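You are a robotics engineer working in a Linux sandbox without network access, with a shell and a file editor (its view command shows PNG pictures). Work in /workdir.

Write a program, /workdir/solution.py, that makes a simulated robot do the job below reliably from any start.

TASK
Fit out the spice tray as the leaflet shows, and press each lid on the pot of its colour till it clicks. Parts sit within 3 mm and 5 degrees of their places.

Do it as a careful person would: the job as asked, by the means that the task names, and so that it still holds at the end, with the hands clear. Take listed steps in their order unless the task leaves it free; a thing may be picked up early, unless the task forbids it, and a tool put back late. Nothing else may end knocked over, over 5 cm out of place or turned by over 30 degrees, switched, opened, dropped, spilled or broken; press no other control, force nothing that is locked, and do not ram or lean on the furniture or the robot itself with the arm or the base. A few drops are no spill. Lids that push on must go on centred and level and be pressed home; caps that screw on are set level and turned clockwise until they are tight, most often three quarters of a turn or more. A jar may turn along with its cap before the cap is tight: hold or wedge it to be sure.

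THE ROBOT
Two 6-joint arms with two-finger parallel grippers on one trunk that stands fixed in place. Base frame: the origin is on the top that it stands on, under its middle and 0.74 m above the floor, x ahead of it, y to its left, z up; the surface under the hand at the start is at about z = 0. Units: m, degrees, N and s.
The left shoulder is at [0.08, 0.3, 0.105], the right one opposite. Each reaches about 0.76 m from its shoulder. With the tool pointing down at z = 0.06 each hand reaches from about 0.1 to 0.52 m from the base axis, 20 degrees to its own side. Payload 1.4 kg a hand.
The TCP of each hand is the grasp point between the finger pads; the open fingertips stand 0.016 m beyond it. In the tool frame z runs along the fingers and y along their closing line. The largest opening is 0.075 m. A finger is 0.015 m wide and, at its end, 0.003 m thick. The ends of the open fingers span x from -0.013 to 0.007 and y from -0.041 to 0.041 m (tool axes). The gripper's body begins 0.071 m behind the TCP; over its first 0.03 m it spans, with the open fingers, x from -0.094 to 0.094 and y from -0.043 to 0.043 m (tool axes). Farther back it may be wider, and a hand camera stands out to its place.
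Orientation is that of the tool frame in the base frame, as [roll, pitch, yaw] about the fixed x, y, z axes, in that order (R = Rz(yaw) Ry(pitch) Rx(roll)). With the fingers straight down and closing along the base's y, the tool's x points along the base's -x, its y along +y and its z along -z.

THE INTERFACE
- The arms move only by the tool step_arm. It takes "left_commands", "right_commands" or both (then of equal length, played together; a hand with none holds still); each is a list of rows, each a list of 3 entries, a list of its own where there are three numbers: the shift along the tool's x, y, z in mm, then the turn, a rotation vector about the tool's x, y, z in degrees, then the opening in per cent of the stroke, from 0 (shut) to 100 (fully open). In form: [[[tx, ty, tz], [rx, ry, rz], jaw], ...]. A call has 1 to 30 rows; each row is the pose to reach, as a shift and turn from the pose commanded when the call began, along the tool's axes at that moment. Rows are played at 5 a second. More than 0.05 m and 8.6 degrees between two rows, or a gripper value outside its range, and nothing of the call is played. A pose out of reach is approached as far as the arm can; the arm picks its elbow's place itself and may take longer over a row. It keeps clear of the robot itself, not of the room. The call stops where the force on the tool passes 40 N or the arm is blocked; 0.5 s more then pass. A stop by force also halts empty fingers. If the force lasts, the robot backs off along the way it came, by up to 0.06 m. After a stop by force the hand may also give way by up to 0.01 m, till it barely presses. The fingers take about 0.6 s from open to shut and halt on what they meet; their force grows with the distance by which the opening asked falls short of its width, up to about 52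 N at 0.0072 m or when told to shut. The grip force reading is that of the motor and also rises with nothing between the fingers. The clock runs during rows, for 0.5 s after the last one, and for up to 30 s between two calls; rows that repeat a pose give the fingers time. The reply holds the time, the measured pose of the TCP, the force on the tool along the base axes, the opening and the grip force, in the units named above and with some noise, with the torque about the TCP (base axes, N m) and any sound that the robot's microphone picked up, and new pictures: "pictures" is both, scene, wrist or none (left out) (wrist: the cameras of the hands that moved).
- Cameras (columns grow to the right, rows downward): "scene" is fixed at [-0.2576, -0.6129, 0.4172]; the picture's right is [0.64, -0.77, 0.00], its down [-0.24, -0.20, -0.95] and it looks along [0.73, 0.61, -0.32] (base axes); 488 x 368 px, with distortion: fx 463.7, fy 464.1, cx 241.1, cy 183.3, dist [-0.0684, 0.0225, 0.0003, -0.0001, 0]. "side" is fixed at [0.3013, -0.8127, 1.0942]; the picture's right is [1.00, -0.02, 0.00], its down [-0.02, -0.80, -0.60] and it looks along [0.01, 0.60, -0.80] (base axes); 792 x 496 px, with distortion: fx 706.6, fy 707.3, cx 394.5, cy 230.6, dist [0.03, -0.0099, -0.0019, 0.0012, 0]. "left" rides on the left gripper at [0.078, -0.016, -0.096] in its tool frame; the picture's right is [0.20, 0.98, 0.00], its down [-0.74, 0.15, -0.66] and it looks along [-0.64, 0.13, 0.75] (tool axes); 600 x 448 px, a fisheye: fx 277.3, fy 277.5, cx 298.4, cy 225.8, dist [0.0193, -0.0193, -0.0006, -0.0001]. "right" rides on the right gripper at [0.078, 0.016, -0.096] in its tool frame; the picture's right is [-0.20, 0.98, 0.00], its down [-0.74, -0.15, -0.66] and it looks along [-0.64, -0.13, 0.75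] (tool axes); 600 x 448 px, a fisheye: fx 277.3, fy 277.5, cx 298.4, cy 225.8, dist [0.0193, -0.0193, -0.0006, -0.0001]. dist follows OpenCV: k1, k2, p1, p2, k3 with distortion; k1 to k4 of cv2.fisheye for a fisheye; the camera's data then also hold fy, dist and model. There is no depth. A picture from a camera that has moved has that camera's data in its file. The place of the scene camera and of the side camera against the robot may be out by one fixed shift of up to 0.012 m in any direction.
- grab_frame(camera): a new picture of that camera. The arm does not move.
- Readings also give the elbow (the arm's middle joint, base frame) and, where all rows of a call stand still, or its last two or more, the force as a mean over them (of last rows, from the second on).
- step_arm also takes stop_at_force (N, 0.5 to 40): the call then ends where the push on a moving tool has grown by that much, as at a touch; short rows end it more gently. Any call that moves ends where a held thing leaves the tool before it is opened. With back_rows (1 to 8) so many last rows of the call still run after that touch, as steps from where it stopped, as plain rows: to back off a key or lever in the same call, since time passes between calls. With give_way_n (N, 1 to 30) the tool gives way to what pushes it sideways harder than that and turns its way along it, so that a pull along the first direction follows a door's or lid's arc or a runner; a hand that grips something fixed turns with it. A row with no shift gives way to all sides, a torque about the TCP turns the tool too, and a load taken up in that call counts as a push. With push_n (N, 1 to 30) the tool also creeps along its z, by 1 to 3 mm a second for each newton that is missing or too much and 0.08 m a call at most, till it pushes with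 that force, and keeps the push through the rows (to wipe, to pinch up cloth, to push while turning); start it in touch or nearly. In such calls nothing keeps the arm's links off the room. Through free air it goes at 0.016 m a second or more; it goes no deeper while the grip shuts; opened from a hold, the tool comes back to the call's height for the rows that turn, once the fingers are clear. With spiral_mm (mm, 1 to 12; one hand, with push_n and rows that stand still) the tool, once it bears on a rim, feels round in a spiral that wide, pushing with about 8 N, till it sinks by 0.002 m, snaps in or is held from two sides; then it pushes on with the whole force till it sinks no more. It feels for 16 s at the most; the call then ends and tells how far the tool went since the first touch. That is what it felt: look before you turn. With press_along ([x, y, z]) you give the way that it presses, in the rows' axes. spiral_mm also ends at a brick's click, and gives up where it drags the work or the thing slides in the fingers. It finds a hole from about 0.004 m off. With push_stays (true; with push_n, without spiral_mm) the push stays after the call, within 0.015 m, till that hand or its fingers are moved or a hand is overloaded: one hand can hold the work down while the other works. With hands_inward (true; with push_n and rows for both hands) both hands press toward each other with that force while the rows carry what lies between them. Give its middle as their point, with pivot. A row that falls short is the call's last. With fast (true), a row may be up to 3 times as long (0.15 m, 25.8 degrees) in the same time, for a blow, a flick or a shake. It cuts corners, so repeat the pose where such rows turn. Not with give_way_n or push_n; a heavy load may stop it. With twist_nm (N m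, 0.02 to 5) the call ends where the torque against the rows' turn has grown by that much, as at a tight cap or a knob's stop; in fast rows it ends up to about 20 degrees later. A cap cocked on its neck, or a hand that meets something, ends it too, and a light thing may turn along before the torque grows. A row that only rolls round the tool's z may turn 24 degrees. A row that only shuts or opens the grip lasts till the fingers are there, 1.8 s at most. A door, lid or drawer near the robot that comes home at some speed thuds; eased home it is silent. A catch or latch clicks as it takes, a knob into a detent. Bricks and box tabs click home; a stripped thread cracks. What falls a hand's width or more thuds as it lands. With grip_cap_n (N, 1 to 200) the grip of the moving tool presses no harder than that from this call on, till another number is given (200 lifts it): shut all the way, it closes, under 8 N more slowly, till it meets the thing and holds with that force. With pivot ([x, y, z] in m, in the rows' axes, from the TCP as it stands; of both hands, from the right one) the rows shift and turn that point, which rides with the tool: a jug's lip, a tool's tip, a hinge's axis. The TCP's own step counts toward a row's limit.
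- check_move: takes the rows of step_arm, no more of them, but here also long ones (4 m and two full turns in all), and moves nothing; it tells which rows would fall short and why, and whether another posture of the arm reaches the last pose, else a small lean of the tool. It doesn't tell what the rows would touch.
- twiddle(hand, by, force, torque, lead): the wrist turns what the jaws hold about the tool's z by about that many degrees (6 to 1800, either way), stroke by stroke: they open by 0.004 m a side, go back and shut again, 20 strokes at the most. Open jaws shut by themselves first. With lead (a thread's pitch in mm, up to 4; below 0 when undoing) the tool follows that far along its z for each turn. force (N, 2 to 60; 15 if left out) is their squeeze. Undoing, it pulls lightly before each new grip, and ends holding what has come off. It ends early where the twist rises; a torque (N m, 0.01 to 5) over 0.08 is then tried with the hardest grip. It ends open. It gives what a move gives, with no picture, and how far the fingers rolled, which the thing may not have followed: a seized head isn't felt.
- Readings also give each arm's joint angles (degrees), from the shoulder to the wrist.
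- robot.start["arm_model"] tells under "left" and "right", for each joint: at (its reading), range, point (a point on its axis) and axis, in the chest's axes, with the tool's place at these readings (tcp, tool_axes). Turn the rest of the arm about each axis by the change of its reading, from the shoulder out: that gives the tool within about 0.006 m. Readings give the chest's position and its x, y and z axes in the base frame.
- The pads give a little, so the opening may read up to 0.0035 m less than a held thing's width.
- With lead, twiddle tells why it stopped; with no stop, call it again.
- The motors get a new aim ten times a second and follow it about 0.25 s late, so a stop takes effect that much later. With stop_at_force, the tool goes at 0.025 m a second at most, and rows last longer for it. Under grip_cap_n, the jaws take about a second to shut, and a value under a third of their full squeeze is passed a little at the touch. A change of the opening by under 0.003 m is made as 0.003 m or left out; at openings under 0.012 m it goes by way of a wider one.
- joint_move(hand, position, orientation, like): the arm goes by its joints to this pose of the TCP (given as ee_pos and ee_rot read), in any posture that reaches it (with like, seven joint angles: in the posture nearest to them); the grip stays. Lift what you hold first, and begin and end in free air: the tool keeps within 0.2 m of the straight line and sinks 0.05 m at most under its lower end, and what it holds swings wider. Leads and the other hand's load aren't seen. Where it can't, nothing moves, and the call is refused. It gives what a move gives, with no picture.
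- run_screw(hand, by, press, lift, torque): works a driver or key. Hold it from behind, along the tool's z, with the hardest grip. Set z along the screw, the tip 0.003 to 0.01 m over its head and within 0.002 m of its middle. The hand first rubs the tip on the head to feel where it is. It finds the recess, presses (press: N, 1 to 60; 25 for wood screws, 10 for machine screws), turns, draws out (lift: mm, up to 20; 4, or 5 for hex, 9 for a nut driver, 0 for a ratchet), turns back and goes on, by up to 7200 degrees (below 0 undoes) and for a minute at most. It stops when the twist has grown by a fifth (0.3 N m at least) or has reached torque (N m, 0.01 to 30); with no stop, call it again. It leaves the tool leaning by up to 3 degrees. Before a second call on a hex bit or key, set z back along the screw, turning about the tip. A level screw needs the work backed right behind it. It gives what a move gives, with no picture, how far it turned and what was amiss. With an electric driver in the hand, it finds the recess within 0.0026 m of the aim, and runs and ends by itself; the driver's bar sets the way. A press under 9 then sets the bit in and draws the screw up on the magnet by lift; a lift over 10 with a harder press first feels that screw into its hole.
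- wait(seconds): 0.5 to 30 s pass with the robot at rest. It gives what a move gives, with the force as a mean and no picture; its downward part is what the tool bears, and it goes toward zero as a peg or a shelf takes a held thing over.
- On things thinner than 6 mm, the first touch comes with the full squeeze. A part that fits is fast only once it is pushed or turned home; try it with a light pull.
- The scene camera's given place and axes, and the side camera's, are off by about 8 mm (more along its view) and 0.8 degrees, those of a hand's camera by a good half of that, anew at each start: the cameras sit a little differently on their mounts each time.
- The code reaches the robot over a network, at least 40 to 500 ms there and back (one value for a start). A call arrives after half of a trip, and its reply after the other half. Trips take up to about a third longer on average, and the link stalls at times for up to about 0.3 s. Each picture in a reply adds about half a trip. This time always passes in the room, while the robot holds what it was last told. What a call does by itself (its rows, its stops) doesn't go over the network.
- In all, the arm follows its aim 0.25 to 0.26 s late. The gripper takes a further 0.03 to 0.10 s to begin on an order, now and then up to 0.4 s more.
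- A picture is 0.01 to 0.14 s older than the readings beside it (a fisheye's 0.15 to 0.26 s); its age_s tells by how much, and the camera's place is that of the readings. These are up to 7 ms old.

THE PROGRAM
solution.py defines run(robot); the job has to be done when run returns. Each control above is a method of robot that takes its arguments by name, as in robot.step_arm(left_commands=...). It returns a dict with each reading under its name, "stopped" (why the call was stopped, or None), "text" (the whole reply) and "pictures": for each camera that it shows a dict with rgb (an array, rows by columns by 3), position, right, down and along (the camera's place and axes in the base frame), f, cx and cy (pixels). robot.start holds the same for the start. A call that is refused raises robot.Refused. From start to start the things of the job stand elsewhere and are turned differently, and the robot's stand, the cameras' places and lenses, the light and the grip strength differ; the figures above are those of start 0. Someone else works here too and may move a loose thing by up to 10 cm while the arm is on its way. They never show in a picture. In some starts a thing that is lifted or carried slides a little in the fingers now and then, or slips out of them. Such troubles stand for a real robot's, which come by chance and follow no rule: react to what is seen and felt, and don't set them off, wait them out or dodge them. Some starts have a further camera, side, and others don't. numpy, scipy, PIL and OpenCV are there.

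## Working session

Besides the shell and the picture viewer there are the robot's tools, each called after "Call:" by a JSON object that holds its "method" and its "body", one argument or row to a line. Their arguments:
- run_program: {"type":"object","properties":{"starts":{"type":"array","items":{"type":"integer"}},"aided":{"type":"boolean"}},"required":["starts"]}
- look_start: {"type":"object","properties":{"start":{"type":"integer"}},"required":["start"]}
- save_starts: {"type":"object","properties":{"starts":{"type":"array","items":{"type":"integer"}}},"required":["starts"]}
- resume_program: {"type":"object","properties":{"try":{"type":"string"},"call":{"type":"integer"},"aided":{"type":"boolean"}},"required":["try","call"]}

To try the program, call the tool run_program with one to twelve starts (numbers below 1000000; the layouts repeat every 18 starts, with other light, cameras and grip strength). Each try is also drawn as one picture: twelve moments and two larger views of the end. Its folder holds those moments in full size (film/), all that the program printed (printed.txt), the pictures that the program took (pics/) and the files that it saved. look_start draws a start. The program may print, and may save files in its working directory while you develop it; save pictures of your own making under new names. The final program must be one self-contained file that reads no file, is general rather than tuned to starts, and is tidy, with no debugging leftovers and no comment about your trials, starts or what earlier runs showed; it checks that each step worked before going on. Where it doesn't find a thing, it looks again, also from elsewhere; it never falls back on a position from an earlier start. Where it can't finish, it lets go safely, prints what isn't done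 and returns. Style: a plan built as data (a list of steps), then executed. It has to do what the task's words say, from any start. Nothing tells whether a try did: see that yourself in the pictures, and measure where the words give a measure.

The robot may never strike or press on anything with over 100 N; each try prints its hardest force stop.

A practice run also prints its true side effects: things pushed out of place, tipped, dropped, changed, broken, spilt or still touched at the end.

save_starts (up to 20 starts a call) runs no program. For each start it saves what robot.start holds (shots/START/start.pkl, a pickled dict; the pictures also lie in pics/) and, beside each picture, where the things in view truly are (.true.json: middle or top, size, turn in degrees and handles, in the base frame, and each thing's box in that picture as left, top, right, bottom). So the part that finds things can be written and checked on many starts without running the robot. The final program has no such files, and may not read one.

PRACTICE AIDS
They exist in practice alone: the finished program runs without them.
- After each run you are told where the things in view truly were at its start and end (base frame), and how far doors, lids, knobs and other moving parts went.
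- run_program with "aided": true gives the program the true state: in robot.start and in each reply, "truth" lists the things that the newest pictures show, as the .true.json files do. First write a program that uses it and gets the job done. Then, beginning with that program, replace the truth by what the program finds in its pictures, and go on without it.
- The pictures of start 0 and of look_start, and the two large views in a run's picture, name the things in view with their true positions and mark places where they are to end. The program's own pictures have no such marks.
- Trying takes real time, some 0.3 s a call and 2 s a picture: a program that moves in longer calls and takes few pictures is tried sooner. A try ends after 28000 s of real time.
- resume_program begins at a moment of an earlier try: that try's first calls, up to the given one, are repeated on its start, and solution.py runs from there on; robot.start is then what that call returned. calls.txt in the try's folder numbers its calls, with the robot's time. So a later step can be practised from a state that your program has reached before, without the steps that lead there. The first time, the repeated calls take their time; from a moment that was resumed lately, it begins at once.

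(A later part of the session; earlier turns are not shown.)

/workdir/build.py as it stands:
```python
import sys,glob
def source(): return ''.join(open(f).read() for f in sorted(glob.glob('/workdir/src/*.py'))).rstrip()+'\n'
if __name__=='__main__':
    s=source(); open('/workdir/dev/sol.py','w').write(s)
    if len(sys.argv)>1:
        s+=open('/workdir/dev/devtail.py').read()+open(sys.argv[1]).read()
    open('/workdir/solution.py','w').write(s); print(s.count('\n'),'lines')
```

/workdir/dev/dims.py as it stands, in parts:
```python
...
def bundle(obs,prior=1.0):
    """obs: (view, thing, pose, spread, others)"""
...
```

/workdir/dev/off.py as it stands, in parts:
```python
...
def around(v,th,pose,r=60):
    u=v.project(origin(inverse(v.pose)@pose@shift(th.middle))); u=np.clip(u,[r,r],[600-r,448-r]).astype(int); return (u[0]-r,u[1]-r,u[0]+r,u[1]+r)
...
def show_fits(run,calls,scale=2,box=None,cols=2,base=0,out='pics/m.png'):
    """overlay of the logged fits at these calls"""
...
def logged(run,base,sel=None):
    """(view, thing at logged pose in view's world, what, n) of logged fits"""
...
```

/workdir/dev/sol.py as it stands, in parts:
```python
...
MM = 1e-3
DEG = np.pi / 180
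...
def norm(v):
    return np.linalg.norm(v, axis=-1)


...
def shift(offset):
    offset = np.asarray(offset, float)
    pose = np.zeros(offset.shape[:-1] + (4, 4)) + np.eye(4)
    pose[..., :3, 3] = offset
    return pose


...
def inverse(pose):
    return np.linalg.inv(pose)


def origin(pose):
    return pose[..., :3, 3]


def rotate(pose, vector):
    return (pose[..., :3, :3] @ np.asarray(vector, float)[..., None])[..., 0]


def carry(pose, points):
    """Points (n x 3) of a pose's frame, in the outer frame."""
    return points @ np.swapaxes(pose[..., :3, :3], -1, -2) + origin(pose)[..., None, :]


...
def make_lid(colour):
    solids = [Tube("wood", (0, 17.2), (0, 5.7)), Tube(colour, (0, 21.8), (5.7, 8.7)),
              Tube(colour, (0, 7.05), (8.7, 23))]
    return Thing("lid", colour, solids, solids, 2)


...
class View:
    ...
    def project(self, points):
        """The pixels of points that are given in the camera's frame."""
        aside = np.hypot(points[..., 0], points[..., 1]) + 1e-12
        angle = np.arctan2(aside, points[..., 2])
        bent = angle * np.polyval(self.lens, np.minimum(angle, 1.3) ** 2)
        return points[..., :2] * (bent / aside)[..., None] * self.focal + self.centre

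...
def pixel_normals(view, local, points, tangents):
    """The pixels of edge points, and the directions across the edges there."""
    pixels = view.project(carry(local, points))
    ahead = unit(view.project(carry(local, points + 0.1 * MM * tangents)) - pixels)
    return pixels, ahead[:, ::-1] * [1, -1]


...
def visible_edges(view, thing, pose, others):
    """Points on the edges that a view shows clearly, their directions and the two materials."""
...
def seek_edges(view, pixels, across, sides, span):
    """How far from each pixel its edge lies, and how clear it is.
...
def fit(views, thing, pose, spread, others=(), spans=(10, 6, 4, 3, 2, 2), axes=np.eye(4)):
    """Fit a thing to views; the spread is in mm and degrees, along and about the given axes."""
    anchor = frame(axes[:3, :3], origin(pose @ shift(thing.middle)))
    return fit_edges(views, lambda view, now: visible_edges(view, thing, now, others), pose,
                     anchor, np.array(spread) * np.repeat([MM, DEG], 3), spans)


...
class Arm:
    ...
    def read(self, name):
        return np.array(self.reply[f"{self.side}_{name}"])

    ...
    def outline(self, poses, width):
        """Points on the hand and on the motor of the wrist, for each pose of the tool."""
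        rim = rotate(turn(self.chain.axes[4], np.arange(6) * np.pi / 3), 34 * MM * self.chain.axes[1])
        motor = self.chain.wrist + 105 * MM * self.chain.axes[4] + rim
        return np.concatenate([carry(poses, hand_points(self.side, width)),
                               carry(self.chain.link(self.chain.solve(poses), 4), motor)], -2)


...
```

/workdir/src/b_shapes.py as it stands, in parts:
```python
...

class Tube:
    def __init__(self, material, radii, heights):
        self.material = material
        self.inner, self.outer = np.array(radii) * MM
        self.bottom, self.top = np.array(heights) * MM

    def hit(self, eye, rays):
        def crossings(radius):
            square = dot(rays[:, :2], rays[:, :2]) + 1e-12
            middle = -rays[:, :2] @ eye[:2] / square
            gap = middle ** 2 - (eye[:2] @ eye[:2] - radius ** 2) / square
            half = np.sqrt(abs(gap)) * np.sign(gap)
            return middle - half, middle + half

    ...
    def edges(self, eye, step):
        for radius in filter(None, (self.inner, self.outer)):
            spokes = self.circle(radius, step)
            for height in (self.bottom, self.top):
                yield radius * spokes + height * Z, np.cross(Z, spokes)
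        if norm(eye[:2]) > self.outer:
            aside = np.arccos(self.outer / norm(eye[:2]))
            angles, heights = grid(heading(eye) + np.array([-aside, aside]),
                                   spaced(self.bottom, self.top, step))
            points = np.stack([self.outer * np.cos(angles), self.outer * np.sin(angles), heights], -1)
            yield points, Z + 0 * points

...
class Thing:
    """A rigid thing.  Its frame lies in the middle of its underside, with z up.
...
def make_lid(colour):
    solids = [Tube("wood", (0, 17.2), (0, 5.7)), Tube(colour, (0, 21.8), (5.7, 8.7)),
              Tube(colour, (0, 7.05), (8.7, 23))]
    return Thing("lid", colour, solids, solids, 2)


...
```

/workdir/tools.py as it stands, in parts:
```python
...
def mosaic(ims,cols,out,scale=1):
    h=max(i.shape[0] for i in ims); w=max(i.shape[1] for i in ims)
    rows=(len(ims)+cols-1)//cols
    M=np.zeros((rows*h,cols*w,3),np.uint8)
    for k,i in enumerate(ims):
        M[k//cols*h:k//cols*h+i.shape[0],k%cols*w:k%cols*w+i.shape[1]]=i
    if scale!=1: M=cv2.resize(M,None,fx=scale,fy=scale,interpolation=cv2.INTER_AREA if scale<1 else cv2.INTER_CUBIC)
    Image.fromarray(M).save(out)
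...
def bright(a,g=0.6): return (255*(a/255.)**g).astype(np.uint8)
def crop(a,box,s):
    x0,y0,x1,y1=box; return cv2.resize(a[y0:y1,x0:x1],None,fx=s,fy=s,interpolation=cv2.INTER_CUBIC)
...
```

Call:
{"method": "resume_program", "body": {
  "try": "019_start0",
  "call": 153
}}

```text
start 0: the program ran to its end; ended at 422 s after 41 calls; force stops 0; side effects: none; picture: runs/021_start0/film.png
truly, at the start (base frame, m): spice tray middle [0.348, -0.04, 0.018], turned -90.0 degrees; long divider middle [0.446, 0.205, 0.032], turned -90.0 degrees; short divider middle [0.403, 0.205, 0.032], turned -90.0 degrees; short divider middle [0.489, 0.205, 0.032], turned -90.0 degrees; red spice pot middle [0.332, -0.187, 0.039], turned 176.0 degrees; yellow spice pot middle [0.489, -0.358, 0.039], turned 177.0 degrees; green spice pot middle [0.235, -0.241, 0.021], turned 114.0 degrees; blue spice pot middle [0.347, -0.399, 0.039], turned 8.0 degrees; orange spice pot middle [0.3, -0.338, 0.039], turned 162.0 degrees; black spice pot middle [0.373, -0.248, 0.039], turned -83.0 degrees; red pot lid middle [0.348, 0.091, 0.03], turned 81.0 degrees; yellow pot lid middle [0.231, 0.095, 0.03], turned 169.0 degrees; green pot lid middle [0.465, 0.056, 0.012], turned -142.0 degrees; blue pot lid middle [0.369, 0.311, 0.03], turned -132.0 degrees; orange pot lid middle [0.27, 0.297, 0.03], turned -104.0 degrees; black pot lid middle [0.236, 0.217, 0.03], turned 63.0 degrees
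truly, at the end (base frame, m): spice tray middle [0.353, -0.039, 0.018], turned -90.0 degrees; long divider middle [0.353, -0.039, 0.022], turned -90.0 degrees; short divider middle [0.354, -0.067, 0.022], turned 0.0 degrees; short divider middle [0.353, -0.011, 0.022], turned 0.0 degrees; red spice pot middle [0.381, 0.016, 0.029], turned -142.0 degrees; yellow spice pot middle [0.382, -0.04, 0.029], turned -111.0 degrees; green spice pot middle [0.378, -0.095, 0.029], turned 123.0 degrees; blue spice pot middle [0.325, 0.016, 0.029], turned 67.0 degrees; orange spice pot middle [0.324, -0.039, 0.029], turned -53.0 degrees; black spice pot middle [0.328, -0.095, 0.029], turned -73.0 degrees; red pot lid middle [0.348, 0.091, 0.03], turned 81.0 degrees; yellow pot lid middle [0.382, -0.04, 0.056], turned 145.0 degrees; green pot lid middle [0.378, -0.095, 0.056], turned -154.0 degrees; blue pot lid middle [0.369, 0.311, 0.03], turned -132.0 degrees; orange pot lid middle [0.27, 0.297, 0.03], turned -104.0 degrees; black pot lid middle [0.236, 0.217, 0.03], turned 63.0 degrees
```

```bash
cd /workdir && cat runs/021_start0/dev.txt | cut -c1-230
```

```text
[153 t353] checkpoint s9
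[153 t353] plan green lid ('right', np.float64(3.2))
[154 t356] confirm green lid r moved [ 1.   0.1  1.5  0.7 -0.   0.2] z 4.1 tilt 1.0 [0.66 0.51]
[155 t357] confirm green lid r moved [-0.   0.   0.1  0.3  0.2  0.1] z 4.2 tilt 0.9 [0.59 0.36]
[158 t360] grasp miss [ 0.73  0.   -0.95  0.02 -0.16  0.06] width 0.0143 51.7
[159 t362] load green lid r moved [-0.6  0.   1.   0.   1.7 -0. ] z 30.0 tilt 1.3 [0.55]
[160 t364] tray tray r moved [-0.5 -0.9 -2.5 -0.3 -0.2 -0.2] z -0.9 tilt 0.1 [0.83]
[160 t364] load green lid r moved [-0.9  0.1  1.2 -0.  -5.2  0. ] z 88.5 tilt 5.5 [0.33]
[160 t364] measure [ 3.75 -0.67 44.36  0.33 -5.44  0.53] F [-2.5 -1.1 -2.3]
[160 t364] checkpoint h9
[161 t366] tray tray r moved [ 0.6 -0.4  0.2 -0.  -0.1 -0.1] z -0.7 tilt 0.1 [0.8]
[161 t366] load green lid r moved [ 0.1 -0.  -0.1  0.  -3.3 -0. ] z 68.8 tilt 5.0 [0.41]
[161 t366] pot green pot r moved [ 0.5 -1.2  0.4  0.   0.   0. ] z 7.9 tilt 1.3 [0.51]
[161 t366] LID [ 0.64  0.47 24.59  2.66 -2.58 -0.12] F [ 0.3  0.3 -0.6] pot in tray [55.72 30.01  8.53] ([], {})
[162 t368] tray tray r moved [-0.8  0.2  0.3  0.   0.2  0.2] z -0.3 tilt 0.1 [0.91]
[162 t368] load green lid r moved [ 1.1 -0.1 -1.7 -0.   0.4  0. ] z 59.6 tilt 0.6 [0.47]
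[162 t368] pot green pot r moved [-0.4  0.   0.2 -0.1 -0.  -0. ] z 8.3 tilt 1.1 [0.43]
[162 t368] LID [-0.88 -3.08 15.09 -0.44  0.25  0.38] F [-0.8 -0.6 -0.8] pot in tray [55.7  29.59  8.76] ([], {})
[163 t370] tray tray r moved [-0.1  0.7 -0.2  0.  -0.2  0. ] z -0.5 tilt 0.1 [0.91]
[163 t370] load green lid r moved [ 0.5 -0.  -0.5 -0.   0.5  0. ] z 53.4 tilt 0.6 [0.39]
[163 t370] pot green pot r moved [ 0.5 -0.1  0.7 -0.1  0.1  0. ] z 8.9 tilt 1.1 [0.55]
[163 t370] LID [-0.68 -2.21  8.25 -0.38  0.25  0.33] F [ 0.5 -0.1 -0.7] pot in tray [55.81 30.08  9.46] ([], {})
[164 t371] tray tray r moved [ 0.2 -0.2  0.1 -0.   0.1  0. ] z -0.5 tilt 0.1 [0.9]
[164 t371] load green lid r moved [-0.2  0.  -0.1  0.  -0.4 -0. ] z 49.0 tilt 1.6 [0.44]
[164 t371] pot green pot r moved [-0.4  0.   0.5 -0.1  0.1  0. ] z 9.4 tilt 0.9 [0.73]
[164 t371] LID [ 1.12  0.78  3.32  0.37 -0.68 -0.09] F [0.3 0.4 0.7] pot in tray [55.81 29.65  9.92] ([], {})
[165 t373] tray tray r moved [-0.3  0.4 -0.3 -0.  -0.1 -0. ] z -0.7 tilt 0.0 [0.91]
[165 t373] load green lid r moved [-0.3  0.   0.5  0.   0.6 -0. ] z 47.2 tilt 1.7 [0.49]
[165 t373] pot green pot r moved [ 2.8  2.2  1.2 -0.1  0.1  0. ] z 10.3 tilt 0.7 [0.47]
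[165 t373] LID [ 0.93  0.36  0.53  0.54 -0.92 -0.06] F [0.1 0.  3.9] pot in tray [53.68 32.39 11.08] ([], {})
[166 t374] tray tray r moved [ 0.1  0.1 -0.4  0.  -0.1  0.1] z -1.1 tilt 0.1 [0.91]
[166 t374] load green lid r moved [ 0.7 -0.1 -0.2 -0.  -3.   0. ] z 46.4 tilt 5.7 [0.28]
[166 t374] pot green pot r moved [-1.  -0.8  0.6 -0.1  0.1 -0. ] z 10.6 tilt 0.6 [0.51]
[166 t374] LID [ 1.68  0.85 -0.55  3.13 -4.04 -0.08] F [ 0.4 -0.7  9.7] pot in tray [54.49 31.33 11.7 ] ([], {})
[167 t376] tray tray r moved [ 0.1 -0.  -0.1 -0.1  0.2 -0.1] z -1.2 tilt 0.1 [0.92]
[167 t376] load green lid r moved [ 0.5  0.1 -0.3  0.  -1.8 -0. ] z 45.3 tilt 8.4 [0.61]
[167 t376] pot green pot r moved [-1.1 -0.9  0.1 -0.1  0.  -0. ] z 10.6 tilt 0.4 [0.58]
[167 t376] LID [ 2.45  1.55 -1.6   4.9  -6.35  0.42] F [-2.  -1.7 14.5] pot in tray [55.39 30.26 11.82] ([], {})
[168 t378] tray tray r moved [-0.   0.1 -0.9 -0.  -0.1  0.1] z -2.2 tilt 0.1 [0.92]
[168 t378] load green lid r moved [ 2.3 -0.1 -0.6 -0.  -4.9  0. ] z 43.3 tilt 14.2 [0.33]
[168 t378] pot green pot r moved [ 0.2  0.3  0.1 -0.1  0.  -0. ] z 9.8 tilt 0.4 [0.57]
[168 t378] LID [  1.46   0.55  -2.8    8.73 -10.68  -0.09] F [-5.2 -2.3 20.7] pot in tray [55.12 30.48 11.93] (['heard: snap'], {})
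[169 t380] tray tray r moved [-0.6 -0.2 -3.7 -0.3  0.3 -0.1] z -5.8 tilt 0.4 [0.84]
[169 t380] load green lid r moved [ 0.8 -0.   3.   0.   2.8 -0. ] z 36.4 tilt 12.3 [0.29]
[169 t380] pot green pot r moved [-0.2  0.8  0.4 -0.1 -0.   0. ] z 6.7 tilt 0.2 [0.49]
[169 t380] LID [ 1.83  0.72 -6.56  7.8  -9.62  0.34] F [-6.1 -4.6 25.8] pot in tray [54.31 30.31 12.36] ([], {})
[170 t382] tray tray r moved [-1.3 -1.   1.7  0.3 -0.1  0.2] z -4.1 tilt 0.2 [0.67]
[170 t382] load green lid r moved [ 0.  -0.  -1.4 -0.  -0.1  0. ] z 35.0 tilt 12.8 [0.22]
[170 t382] pot green pot r moved [-1.7  0.3 -1.  -0.  -0.1 -0. ] z 7.1 tilt 0.3 [0.44]
[170 t382] LID [ 3.98  1.92 -8.37  7.95 -9.74  0.14] F [-8.5 -5.3 29.9] pot in tray [53.95 28.67 11.37] ([], {})
[171 t384] tray tray r moved [ 3.1  1.   4.   0.  -0.5 -0. ] z -0.2 tilt 0.2 [0.7]
[171 t384] load green lid r moved [ 1.9 -0.   2.4 -0.  -0.6  0. ] z 42.0 tilt 9.3 [0.17]
[171 t384] pot green pot r moved [-1.4 -0.8  0.5 -0.   0.  -0. ] z 11.8 tilt 0.6 [0.25]
[171 t384] LID [-2.52 -2.44 -6.02  6.12 -6.22  0.16] F [-1.8 -1.4 -0.4] pot in tray [54.75 27.23 11.89] ([], {})
[173 t387] tray tray r moved [-0.  -1.1 -0.  -0.   0.3 -0.1] z -0.2 tilt 0.1 [0.9]
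[173 t387] confirm green lid r moved [-1.9  0.7  1.9  0.3 -7.8 -0.5] z 44.0 tilt 15.7 [0.4  0.33]
[173 t387] END [56.93 24.5  44.26]
[173 t387] checkpoint s10
[173 t387] plan yellow lid ('right', np.float64(2.1))
[174 t390] confirm yellow lid r moved [-0.7  1.2  4.5  0.2 -0.8 -0. ] z 24.8 tilt 0.9 [0.58 0.54]
[175 t391] confirm yellow lid r moved [-1.  -0.3  0.9  0.   0.   0. ] z 25.7 tilt 0.9 [0.64 0.58]
[179 t396] grasp miss [-1.25  0.    0.27  0.01 -0.07  0.05] width 0.0143 52.0
[180 t397] load yellow lid r moved [-0.6  0.1  1.5 -0.  -2.8  0. ] z 56.3 tilt 3.2 [0.48]
[181 t400] tray tray r moved [-0.2  0.3  0.7  0.3 -0.2  0.3] z 0.5 tilt 0.3 [0.9]
[181 t400] load yellow lid r moved [ 0.1 -0.   0.2  0.  -0.9 -0. ] z 88.6 tilt 1.6 [0.48]
[181 t400] measure [ 1.91  2.32 43.01  0.05 -1.25 -0.38] F [-0.3 -0.3  0.3]
[181 t400] checkpoint h10
[182 t402] tray tray r moved [ 0.6 -0.7  0.  -0.3  0.1 -0.2] z 0.5 tilt 0.1 [0.81]
[182 t402] load yellow lid r moved [-0.1 -0.   0.2  0.  -0.9 -0. ] z 67.3 tilt 1.2 [0.47]
[182 t402] pot yellow pot r moved [-0.2  0.2  0.1 -0.  -0.1  0. ] z 9.0 tilt 0.3 [0.61]
[182 t402] LID [-1.42  1.02 22.04  1.   -0.94  0.09] F [ 0.  -0.1 -0.3] pot in tray [-0.27 29.43  8.41] ([], {})
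[183 t403] tray tray r moved [-0.  -0.3  0.1  0.2  0.1  0. ] z 0.7 tilt 0.3 [0.81]
[183 t403] load yellow lid r moved [-0.1 -0.   0.2  0.  -0.6 -0. ] z 58.9 tilt 0.5 [0.46]
[183 t403] pot yellow pot r moved [ 0.4  0.2  0.1 -0.   0.   0. ] z 9.2 tilt 0.6 [0.46]
[183 t403] LID [-1.06 -0.45 13.4   0.24 -0.41 -0.07] F [ 0.  -0.6  0. ] pot in tray [-0.48 29.86  8.53] ([], {})
[184 t405] tray tray r moved [-0.1  0.5 -0.1 -0.   0.   0. ] z 0.6 tilt 0.2 [0.76]
[184 t405] load yellow lid r moved [ 0.3  0.  -0.5 -0.   2.3  0. ] z 55.8 tilt 2.6 [0.46]
[184 t405] pot yellow pot r moved [-0.3  0.2  0.2 -0.1  0.1  0. ] z 9.3 tilt 0.6 [0.44]
[184 t405] LID [ 0.28 -1.46 10.24 -1.49  1.63 -0.29] F [-0.7 -0.6 -0.2] pot in tray [-0.68 29.56  8.75] ([], {})
[185 t406] tray tray r moved [-0.7  0.6  0.3  0.1 -0.1  0. ] z 0.9 tilt 0.3 [0.84]
[185 t406] load yellow lid r moved [ 0.8 -0.  -0.  -0.  -4.3 -0. ] z 48.3 tilt 3.6 [0.56]
[185 t406] pot yellow pot r moved [-0.4 -1.5  0.3 -0.   0.1  0. ] z 10.0 tilt 0.6 [0.65]
[185 t406] LID [ 0.48 -0.07  2.02  2.45 -2.99  0.19] F [0.7 1.6 1.6] pot in tray [ 0.86 29.13  9.08] ([], {})
[186 t408] tray tray r moved [-0.2  0.5 -0.5 -0.   0.  -0. ] z 0.4 tilt 0.2 [0.88]
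[186 t408] load yellow lid r moved [-0.4 -0.  -0.3  0.  -0.4 -0. ] z 47.5 tilt 4.3 [0.46]
[186 t408] pot yellow pot r moved [-0.  -0.3  0.5 -0.   0.1  0. ] z 10.0 tilt 0.7 [0.64]
[186 t408] LID [ 0.68  0.44  1.21  3.01 -3.78 -0.27] F [1.  0.9 5.1] pot in tray [ 1.16 29.06  9.62] ([], {})
[187 t410] tray tray r moved [ 0.5 -0.4 -0.4 -0.1 -0.  -0.1] z 0.1 tilt 0.1 [0.87]
[187 t410] load yellow lid r moved [-0.5  0.  -0.4 -0.   2.7  0. ] z 47.1 tilt 2.4 [0.53]
[187 t410] pot yellow pot r moved [-0.3 -0.2  0.4 -0.   0.1  0. ] z 10.1 tilt 0.8 [0.74]
[187 t410] LID [ 1.01  0.72  0.78  1.76 -2.38 -0.25] F [1.3 1.4 9.4] pot in tray [ 1.39 28.73 10.  ] ([], {})
[188 t412] tray tray r moved [ 0.2 -0.3 -0.6  0.  -0.   0.1] z -0.5 tilt 0.2 [0.88]
[188 t412] load yellow lid r moved [ 0.4 -0.  -0.3  0.   1.  -0. ] z 46.5 tilt 2.3 [0.47]
[188 t412] pot yellow pot r moved [ 0.1  0.1  0.3 -0.   0.   0. ] z 9.7 tilt 0.8 [0.72]
[188 t412] LID [ 0.99  0.67  0.5   1.73 -2.4  -0.31] F [-0.3  0.  15.1] pot in tray [ 1.34 28.77 10.28] ([], {})
[189 t414] tray tray r moved [-0.1  0.5 -0.4 -0.   0.1 -0. ] z -0.9 tilt 0.2 [0.86]
[189 t414] load yellow lid r moved [ 1.   0.  -0.2  0.  -0.4 -0. ] z 45.0 tilt 4.1 [0.46]
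[189 t414] pot yellow pot r moved [ 0.   0.2  0.4 -0.1  0.   0. ] z 9.7 tilt 1.0 [0.65]
[189 t414] LID [ 0.72  0.28 -1.02  2.99 -3.93 -0.29] F [-2.1 -0.6 17.9] pot in tray [ 1.2  28.81 10.71] (['heard: snap'], {})
[190 t416] tray tray r moved [-0.1  0.1 -0.4 -0.1 -0.  -0. ] z -1.3 tilt 0.1 [0.83]
[190 t416] load yellow lid r moved [-0.  -0.  -0.9  0.  -1.2 -0. ] z 44.0 tilt 5.8 [0.46]
[190 t416] pot yellow pot r moved [ 0.4  0.3  0.4 -0.1  0.   0. ] z 9.8 tilt 1.1 [0.54]
[190 t416] LID [ 1.47  0.86 -2.04  4.2  -5.28 -0.26] F [-2.8 -1.2 21.9] pot in tray [ 0.95 29.24 11.13] ([], {})
[191 t417] tray tray r moved [-0.1 -0.2 -1.9 -0.1  0.1  0. ] z -3.3 tilt 0.2 [0.88]
[191 t417] load yellow lid r moved [ 0.9 -0.  -0.8 -0.  -0.9  0. ] z 42.0 tilt 7.7 [0.47]
[191 t417] pot yellow pot r moved [ 0.3  0.3  0.3 -0.1  0.   0. ] z 8.1 tilt 1.2 [0.54]
[191 t417] LID [ 1.71  0.9  -2.44  5.66 -6.86 -0.19] F [-3.3 -2.1 27.4] pot in tray [ 0.65 29.57 11.47] ([], {})
[192 t420] tray tray r moved [ 0.4  0.1  3.9  0.3 -0.3  0.1] z 0.6 tilt 0.3 [0.78]
[192 t420] load yellow lid r moved [-2.   0.  -0.5  0.   3.5 -0. ] z 48.4 tilt 0.6 [0.62]
[192 t420] pot yellow pot r moved [-1.3 -1.   0.4 -0.   0.1 -0. ] z 12.6 tilt 0.9 [0.48]
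[192 t420] LID [ 0.87  0.6  -0.43  0.19 -0.25  0.28] F [-0.7 -0.6 -0.2] pot in tray [ 1.63 28.18 11.86] ([], {})
[194 t422] tray tray r moved [ 0.3 -0.6 -0.2 -0.2  0.1 -0.2] z 0.4 tilt 0.1 [0.82]
[194 t422] confirm yellow lid r moved [-3.3 -1.2  2.8 -0.1 -0.6  0.1] z 49.5 tilt 0.6 [0.67 0.48]
[194 t422] END [ 2.2  26.35 49.11]
```

```bash
cd /workdir && python - <<'E'
import sys; sys.path.insert(0,'dev')
from off import *
show_fits('021',[159,161,163,164,165,168,183,185,186],scale=2,box=(200,140,400,340),cols=3,base=153)
E
```

```text
(no output)
```

View /workdir/pics/m.png

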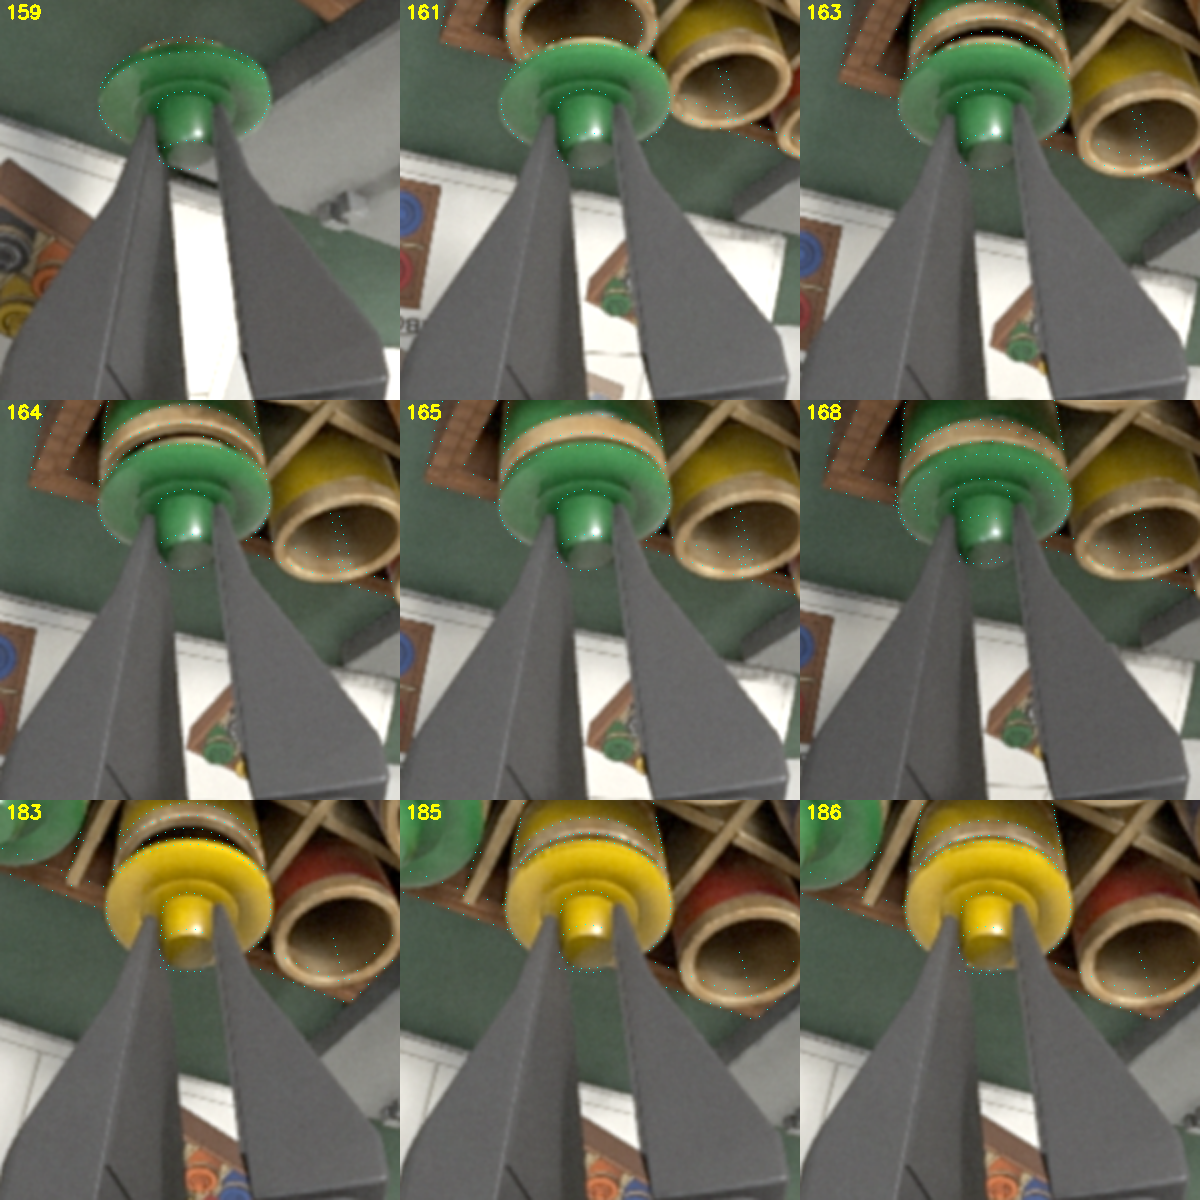

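```bash
cd /workdir && python - <<'E'
import sys; sys.path.insert(0,'dev')
from off import *
ims=[]
for v,th,what,n in logged('021',153,lambda f:f[0] in(174,175,180,181,159,194) and 'lid' in f[2]):
    b=around(v,th,th.pose,50); ims.append(crop(bright(np.clip(v.image,0,255),.8),b,4))
for v,th,what,n in logged('021',153,lambda f:f[0] in(160,) and 'lid' in f[2]):
    pass
mosaic(ims,3,'pics/m.png')
E
```

```text
(no output)
```

View /workdir/pics/m.png

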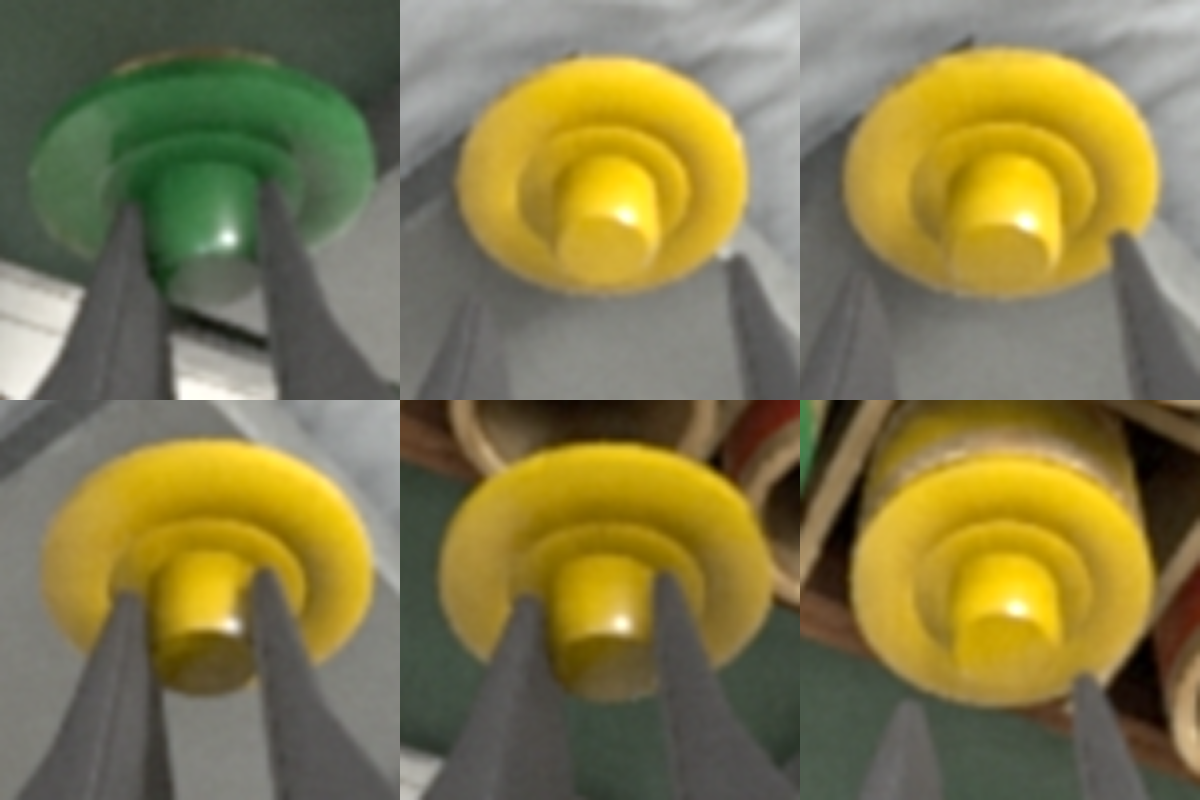

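```bash
cd /workdir && cat dev/dims.py dev/t_dim3.py
```

```text
from off import *
def keys_of(th,p,t):
    r=lambda x: round(float(x)/MM,1)
    if th.kind in('pot','lid'):
        rad=unit(p*[1,1,0])
        if abs(t[2])>.9: return [(('sil',r(norm(p[:2]))),rad)]
        k=(r(norm(p[:2])),r(p[2])); return [(('r',)+k,rad),(('z',)+k,Z)]
    return [(('xyz'[a],r(abs(p[a]))),np.eye(3)[a]*(np.sign(p[a]) or 1)) for a in range(3) if abs(t[a])<.5]
def bundle(obs,prior=1.0):
    """obs: (view, thing, pose, spread, others)"""
    K={};A=np.zeros((60,60));b=np.zeros(60);N=np.zeros(60);C=np.zeros(60); res=[]
    for v,th,p0,sp,oth in obs:
        p,s=fit([v],th,p0,sp,oth,(6,4,3,2,2))
        if s<.4: continue
        P,T,S=visible_edges(v,th,p,oth); loc=inverse(v.pose)@p; px,ac=pixel_normals(v,loc,P,T); g,c=seek_edges(v,px,ac,S,2)
        an=shift(origin(p0@shift(th.middle))); st=to_step(inverse(an)@p@inverse(p0)@an)
        J=np.array([dot(v.project(carry(inverse(v.pose)@an@from_step(1e-4*e)@inverse(an)@p,P))-px,ac)/1e-4 for e in np.eye(6)]).T
        G=np.array([dot(v.project(carry(loc,P+1e-5*e))-px,ac)/1e-5*MM for e in np.eye(3)]).T
        D=np.zeros((len(P),60))
        for i in range(len(P)):
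            for k,d in keys_of(th,P[i],T[i]): j=K.setdefault(k,len(K)); D[i,j]=G[i]@d; N[j]+=1; C[j]+=c[i]
        w=c/(1+(g/.8)**2); St=np.diag((np.array(sp)*np.repeat([MM,DEG],3))**-2.)*3
        H=np.linalg.inv(J.T*w@J+St); A+=D.T*w@D-(D.T*w@J)@H@(J.T*w@D); b+=D.T*w@g-(D.T*w@J)@H@(J.T*w@g-St@st); res.append(np.median(abs(g[c>.7])))
    d=np.linalg.solve(A+np.eye(60)*20/prior,b)
    print(len(res),'mad',np.mean(res).round(3),'; '.join('%s %+.2f c%.1f'%(' '.join(map(str,k)),d[j],C[j]/N[j]) for k,j in sorted(K.items(),key=lambda x:str(x[0][1:])) if N[j]>40))
if __name__=='__main__':
    CAL=pickle.load(open('dev/cal.pkl','rb')); FITS=pickle.load(open('dev/fits.pkl','rb')); O={}
    for run in RUNS:
        L,arms=setup(run,False)
        for h,a in arms.items(): a.mount,a.offsets=CAL[run][0][h]
        V=all_views(L,arms)
        for v in V: v.likeness={k:x for k,x in v.likeness.items()}
        for k,t,p,s in FITS[run]:
            th=make(t)
            if th.kind not in sys.argv[1:] and th.kind.split()[0] not in sys.argv[1:]: continue
            eye=origin(V[k].pose); c=origin(p); lev=round(origin(th.pose)[2]/.018)*.018; c=eye+(c-eye)*(lev-eye[2])/(c[2]-eye[2])
            O.setdefault(th.kind,[]).append((V[k],th,shift(c)@turn(Z,heading(p[:3,0])),[8,8,.5,.3,.3,3],[]))
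    for k,o in O.items(): print(k); bundle(o)
from off import *
import copy
D=[]
for v,th,what,n in logged('015',26):
    if what=='load': L=(copy.copy(v),th)
    elif n in (28,30,34,37): L[0].arm=copy.copy(L[0].arm); D.append((*L,th))
def div(t):
    half=85.3; s=[Block("wood", (-half, half), (-t, t), (0,14))]+[Block("wood", sp, (-t, t), (14,28)) for sp in ((-half, -30.3), (-25.7, 25.7), (30.3, half))]
    return Thing('long divider', "wood", s, [Block("wood", (-half, half), (-2, 2), (0, 28))], 2.5)
ve=sol.visible_edges
def ve3(v,th,p,o):
    P,T,S=ve(v,th,p,o); k=~((S[0]==S[1])); return P[k],T[k],S[:,k]
def ve2(v,th,p,o):
    P,T,S=ve(v,th,p,o); k=~((S[0]==S[1])&(abs(T[:,0])>.9)); return P[k],T[k],S[:,k]
nom=shift([-12*MM,0,20*MM])@FINGERS_DOWN@shift(-PINCH)
for t,drop,sp in ((2,0,(3,.15,3,.1,5,.1)),(2,1,(3,.15,3,.1,5,.1)),(2,2,(3,.15,3,.1,5,.1))):
    sol.visible_edges=(ve,ve2,ve3)[drop]; print(t,drop,sp)
    for v,th,tray in D:
        d=div(t); v.arm.load=d; m=to_step(inverse(v.tool)@th.pose@nom)*[1,0,1,0,1,0]
        p,s=fit([v],d,v.tool@from_step(m)@inverse(nom),sp,(),(6,4,3,2,2),v.tool)
        g=nearest_spin(d,tray.pose@shift(8*MM*Z),p)
        print('  ',md(to_step(inverse(v.tool)@p@nom)),md(to_step(inverse(g)@p)),'%.2f'%s)
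```

```bash
cd /workdir && python - <<'E'
s=open('src/b_shapes.py').read()
s=s.replace('''class Tube:
    def __init__(self, material, radii, heights):
        self.material = material
''','''class Tube:
    """An upright cylinder, maybe hollow.  A blunt upper edge shows only as an outline."""

    def __init__(self, material, radii, heights, blunt=False):
        self.material, self.blunt = material, blunt
''')
s=s.replace('''            for height in (self.bottom, self.top):
                yield radius * spokes + height * Z, np.cross(Z, spokes)
''','''            shown = spokes[spokes @ eye < radius] if self.blunt else spokes
            yield radius * spokes + self.bottom * Z, np.cross(Z, spokes)
            yield radius * shown + self.top * Z, np.cross(Z, shown)
''')
s=s.replace('''    solids = [Tube("wood", (0, 17.2), (0, 5.7)), Tube(colour, (0, 21.8), (5.7, 8.7)),
              Tube(colour, (0, 7.05), (8.7, 23))]
    return Thing("lid", colour, solids, solids, 2)''','''    plug = Tube("wood", (0, 17.2), (0, 5.7))
    solids = [plug, Tube(colour, (0, 21.8), (5.7, 8.2), True), Tube(colour, (0, 12.5), (8.2, 10), True),
              Tube(colour, (0, 7.05), (10, 23))]
    hull = [plug, Tube(colour, (0, 21.8), (5.7, 8.7)), Tube(colour, (0, 7.05), (8.7, 23))]
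    return Thing("lid", colour, solids, hull, 2)''')
open('src/b_shapes.py','w').write(s)
E
cat > dev/t_lid.py <<'E'
from dims import *
import copy
O=[]
for v,th,what,n in logged('021',153,lambda f:'lid' in f[2] and f[0] in (154,155,159,160,161,162,163,164,173,174,175,180,181,182,183,184,194)):
    v=copy.copy(v); v.arm=copy.copy(v.arm)
    p=shift(th.centre)@shift(-th.middle)
    O.append((v,th,p,[4,4,4,.8,.8,1],[]))
bundle(O,3)
ims=[]
for v,th,p,sp,_ in O:
    q,s=fit([v],th,p,[4,4,4,6,6,1],(),(6,4,3,2,2)); a=inverse(v.tool)@q
    print(v.arm.load is not None,(origin(a@shift(th.middle))/MM).round(1),'tilt in tool',(a[:2,2]/DEG).round(1),'world',(rotate(inverse(v.tool),Z)[:2]/DEG).round(1),'%.2f'%s)
    ims.append(overlay2(v,[(th,q,[])],4,around(v,th,q,50)))
mosaic([ims[i] for i in (0,2,5,9,11,16)],3,'pics/m.png')
E
python dev/t_lid.py; python dev/dims.py lid
```

```text
17 mad 0.503 r 12.5 8.2 -0.25 c0.9; z 12.5 8.2 +0.22 c0.9; r 21.8 5.7 +0.05 c1.0; z 21.8 5.7 +0.00 c1.0; r 21.8 8.2 +0.28 c1.0; z 21.8 8.2 +0.13 c1.0; r 7.0 10.0 +0.17 c0.9; z 7.0 10.0 -0.13 c0.9; r 7.0 23.0 -0.14 c0.9; z 7.0 23.0 +0.03 c0.9; sil 7.0 +0.07 c0.9
False [ 1.5 -3.3 53.7] tilt in tool [-18.   -0.2] world [-20.   -0.6] 0.58
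False [ 1.2 -1.1 32.8] tilt in tool [-18.  -0.] world [-20.5  -0.8] 0.52
True [ 1.   0.7 17.1] tilt in tool [-20.7   3.8] world [-19.9  -0.2] 0.50
True [ 1.6  0.7 16.8] tilt in tool [-17.7   0.1] world [-21.4   0.3] 0.53
True [ 1.6  0.4 16.6] tilt in tool [-17.    1.4] world [-17.7   0.5] 0.55
True [ 2.7  0.3 15.1] tilt in tool [-16.9  -0. ] world [-14.    0.1] 0.61
True [ 2.6  0.5 15. ] tilt in tool [-17.2   0.2] world [-14.5   0. ] 0.60
True [ 2.2  0.4 15.3] tilt in tool [-16.7   0. ] world [-15.1   0. ] 0.59
False [13.  1. 37.] tilt in tool [-13.9   0.3] world [-15.3   0.4] 0.68
False [-1.7 -1.2 44.6] tilt in tool [-9.   2.7] world [-9.3  0.2] 0.72
False [ 1.8  1.6 31. ] tilt in tool [-9.8  0.5] world [-10.5  -0.8] 0.58
True [-0.6  0.6 18.5] tilt in tool [-9.3 -2. ] world [-10.2  -0.7] 0.63
True [-0.1  0.8 17.4] tilt in tool [-8.6 -0.2] world [-7.7  0.2] 0.67
True [-0.2  0.7 17.7] tilt in tool [-7.9  0.1] world [-6.4  0.4] 0.63
True [ 0.1  0.8 17.2] tilt in tool [-8.  -0.2] world [-4.9  0.4] 0.65
True [-0.   0.9 17.3] tilt in tool [-7.6  0.4] world [-4.4  0.4] 0.66
False [ 4.   1.3 36.8] tilt in tool [-7.3  1.6] world [-6.2  0.5] 0.63
lid
184 mad 0.32 r 12.5 10.0 +0.17 c0.7; z 12.5 10.0 +0.25 c0.7; r 12.5 8.2 -0.14 c0.7; z 12.5 8.2 +0.05 c0.7; r 17.2 0.0 -0.19 c1.0; z 17.2 0.0 +0.02 c1.0; r 21.8 5.7 -0.15 c1.0; z 21.8 5.7 -0.05 c1.0; r 21.8 8.2 +0.20 c1.0; z 21.8 8.2 +0.09 c1.0; sil 21.8 +0.17 c1.0; r 7.0 10.0 +0.22 c0.7; z 7.0 10.0 -0.02 c0.7; r 7.0 23.0 -0.00 c0.9; z 7.0 23.0 -0.02 c0.9; sil 7.0 +0.04 c0.9; r 7.1 10.0 +0.12 c0.9; z 7.1 10.0 +0.02 c0.9; r 7.1 23.0 +0.02 c0.9; z 7.1 23.0 -0.05 c0.9; sil 7.1 +0.09 c0.8
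```

View /workdir/pics/m.png

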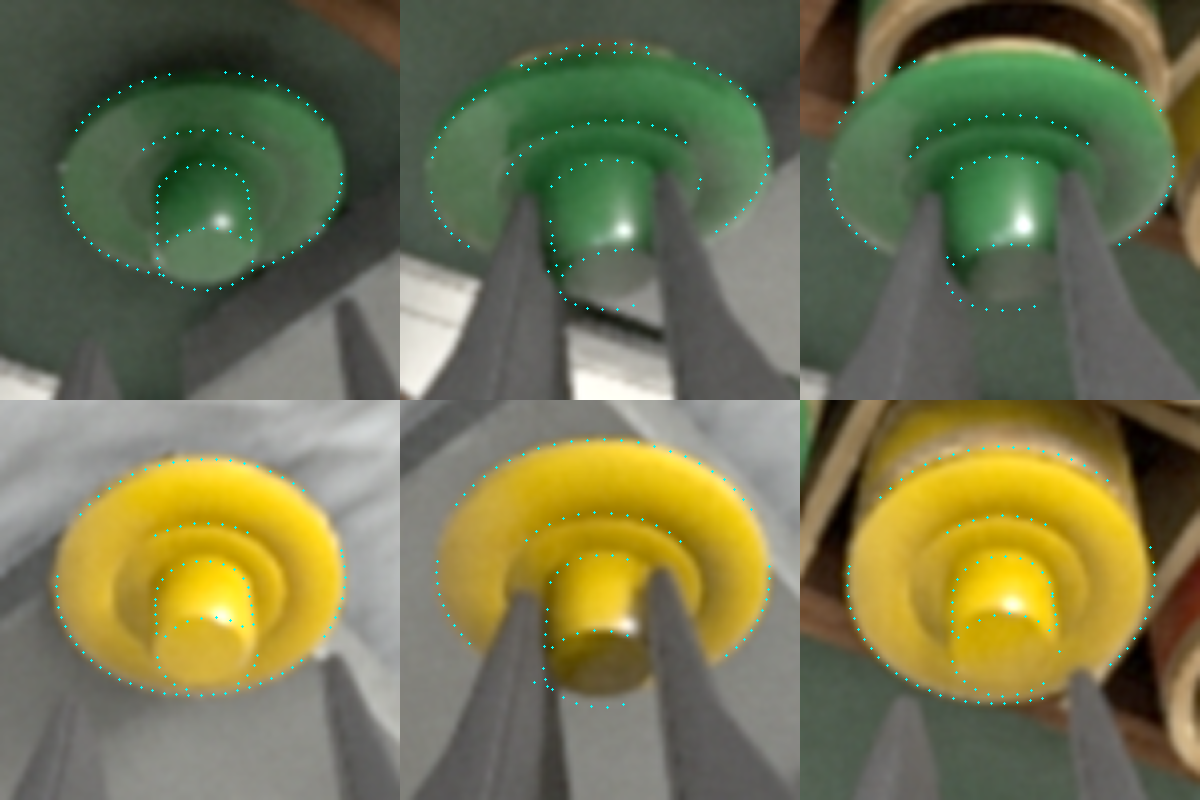

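```bash
cd /workdir && cat > dev/t_lid2.py <<'E'
from dims import *
import copy
O=[]
for v,th,what,n in logged('021',153,lambda f:'lid' in f[2] and f[0] in (154,155,159,160,161,162,163,164,173,174,175,180,181,182,183,184,194)):
    v=copy.copy(v); v.arm=copy.copy(v.arm); O.append((v,th.colour,th.centre,v.arm.load is not None,n))
def mk(c,p):
    R,z0,z1,r2,z2,rk,z3,rt,zt=p
    s=[Tube("wood",(0,17.2),(0,z0)),Tube(c,(0,R),(z0,z1),True),Tube(c,(0,r2),(z1,z2),True),Tube(c,(0,rk),(z2,z3),True),Tube(c,(0,rt),(z3,zt))]
    return Thing('lid',c,s,make_lid(c).hull,2)
def ev(p,show=False):
    tot=[];ims=[]
    for v,c,cen,held,n in O:
        th=mk(c,p); v.arm.load=th if held else None
        q,s=fit([v],th,shift(cen)@shift(-th.middle),[4,4,4,1.5,1.5,1],(),(5,3,2))
        P,T,S=visible_edges(v,th,q,[]); px,ac=pixel_normals(v,inverse(v.pose)@q,P,T); g,cl=seek_edges(v,px,ac,S,3)
        if show:
            ims.append(overlay2(v,[(th,q,[])],4,around(v,th,q,50)))
            for i in range(len(P)): K.setdefault((round(norm(P[i,:2])/MM,1),round(P[i,2]/MM,1) if abs(T[i,2])<.5 else -1, 'near' if P[i,:2]@origin(inverse(q)@v.pose)[:2]>0 else 'far'),[]).append(g[i]*np.sign(ac[i]@(v.project(carry(inverse(v.pose)@q,P[i:i+1]*[1.01,1.01,1]))[0]-px[i])))
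        tot.append(np.mean(1/(1+(g/.7)**2)*cl))
    if show: mosaic([ims[i] for i in (0,2,5,9,11,16)],3,'pics/m.png')
    return np.mean(tot)
p=np.array([21.8,5.7,8.2,12.3,10.2,7.05,22,6.3,23]);b=ev(p);print(b)
for st in (.8,.8,.4,.4,.2):
    for i in (0,2,3,4,5,6,7,8):
        for sg in(1,-1):
            q=p.copy();q[i]+=sg*st
            if q[6]>=q[8]-.05 or q[7]>q[5] or q[2]<=q[1] or q[4]<=q[2]: continue
            e=ev(q)
            if e>b: p,b=q,e;break
    print(p,b,flush=True)
K={};ev(p,True)
for k in sorted(K): 
    if len(K[k])>15: print(k,len(K[k]),np.percentile(K[k],[25,50,75]).round(1))
E
time python dev/t_lid2.py
```

```text
0.5699638753675915
[22.6   5.7   9.   12.3   9.4   7.05 22.    6.3  23.  ] 0.6550446879920009
[21.8   5.7   9.   12.3   9.4   7.05 22.    5.5  22.2 ] 0.6756677105735759
[22.2   5.7   8.6  12.3   9.4   7.05 22.    5.5  22.2 ] 0.6842811713295511
[22.2   5.7   8.6  12.3   9.4   7.05 22.    5.5  22.2 ] 0.6842811713295511
[22.    5.7   8.6  12.3   9.4   6.85 22.    5.5  22.2 ] 0.6898979798185902
(np.float64(6.8), -1, 'near') 83 [-0.5  0.3  1.5]
(np.float64(6.8), np.float64(9.4), 'near') 148 [-0.1  0.2  0.6]
(np.float64(6.8), np.float64(22.0), 'far') 131 [-0.1  0.1  0.7]
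(np.float64(22.0), np.float64(5.7), 'near') 366 [-0.5 -0.1  0.1]
(np.float64(22.0), np.float64(8.6), 'far') 366 [-0.2  0.   0.2]
(np.float64(22.0), np.float64(8.6), 'near') 74 [-0.1  0.2  0.5]
real	0m17.548s
user	0m16.987s
sys	0m0.287s
```

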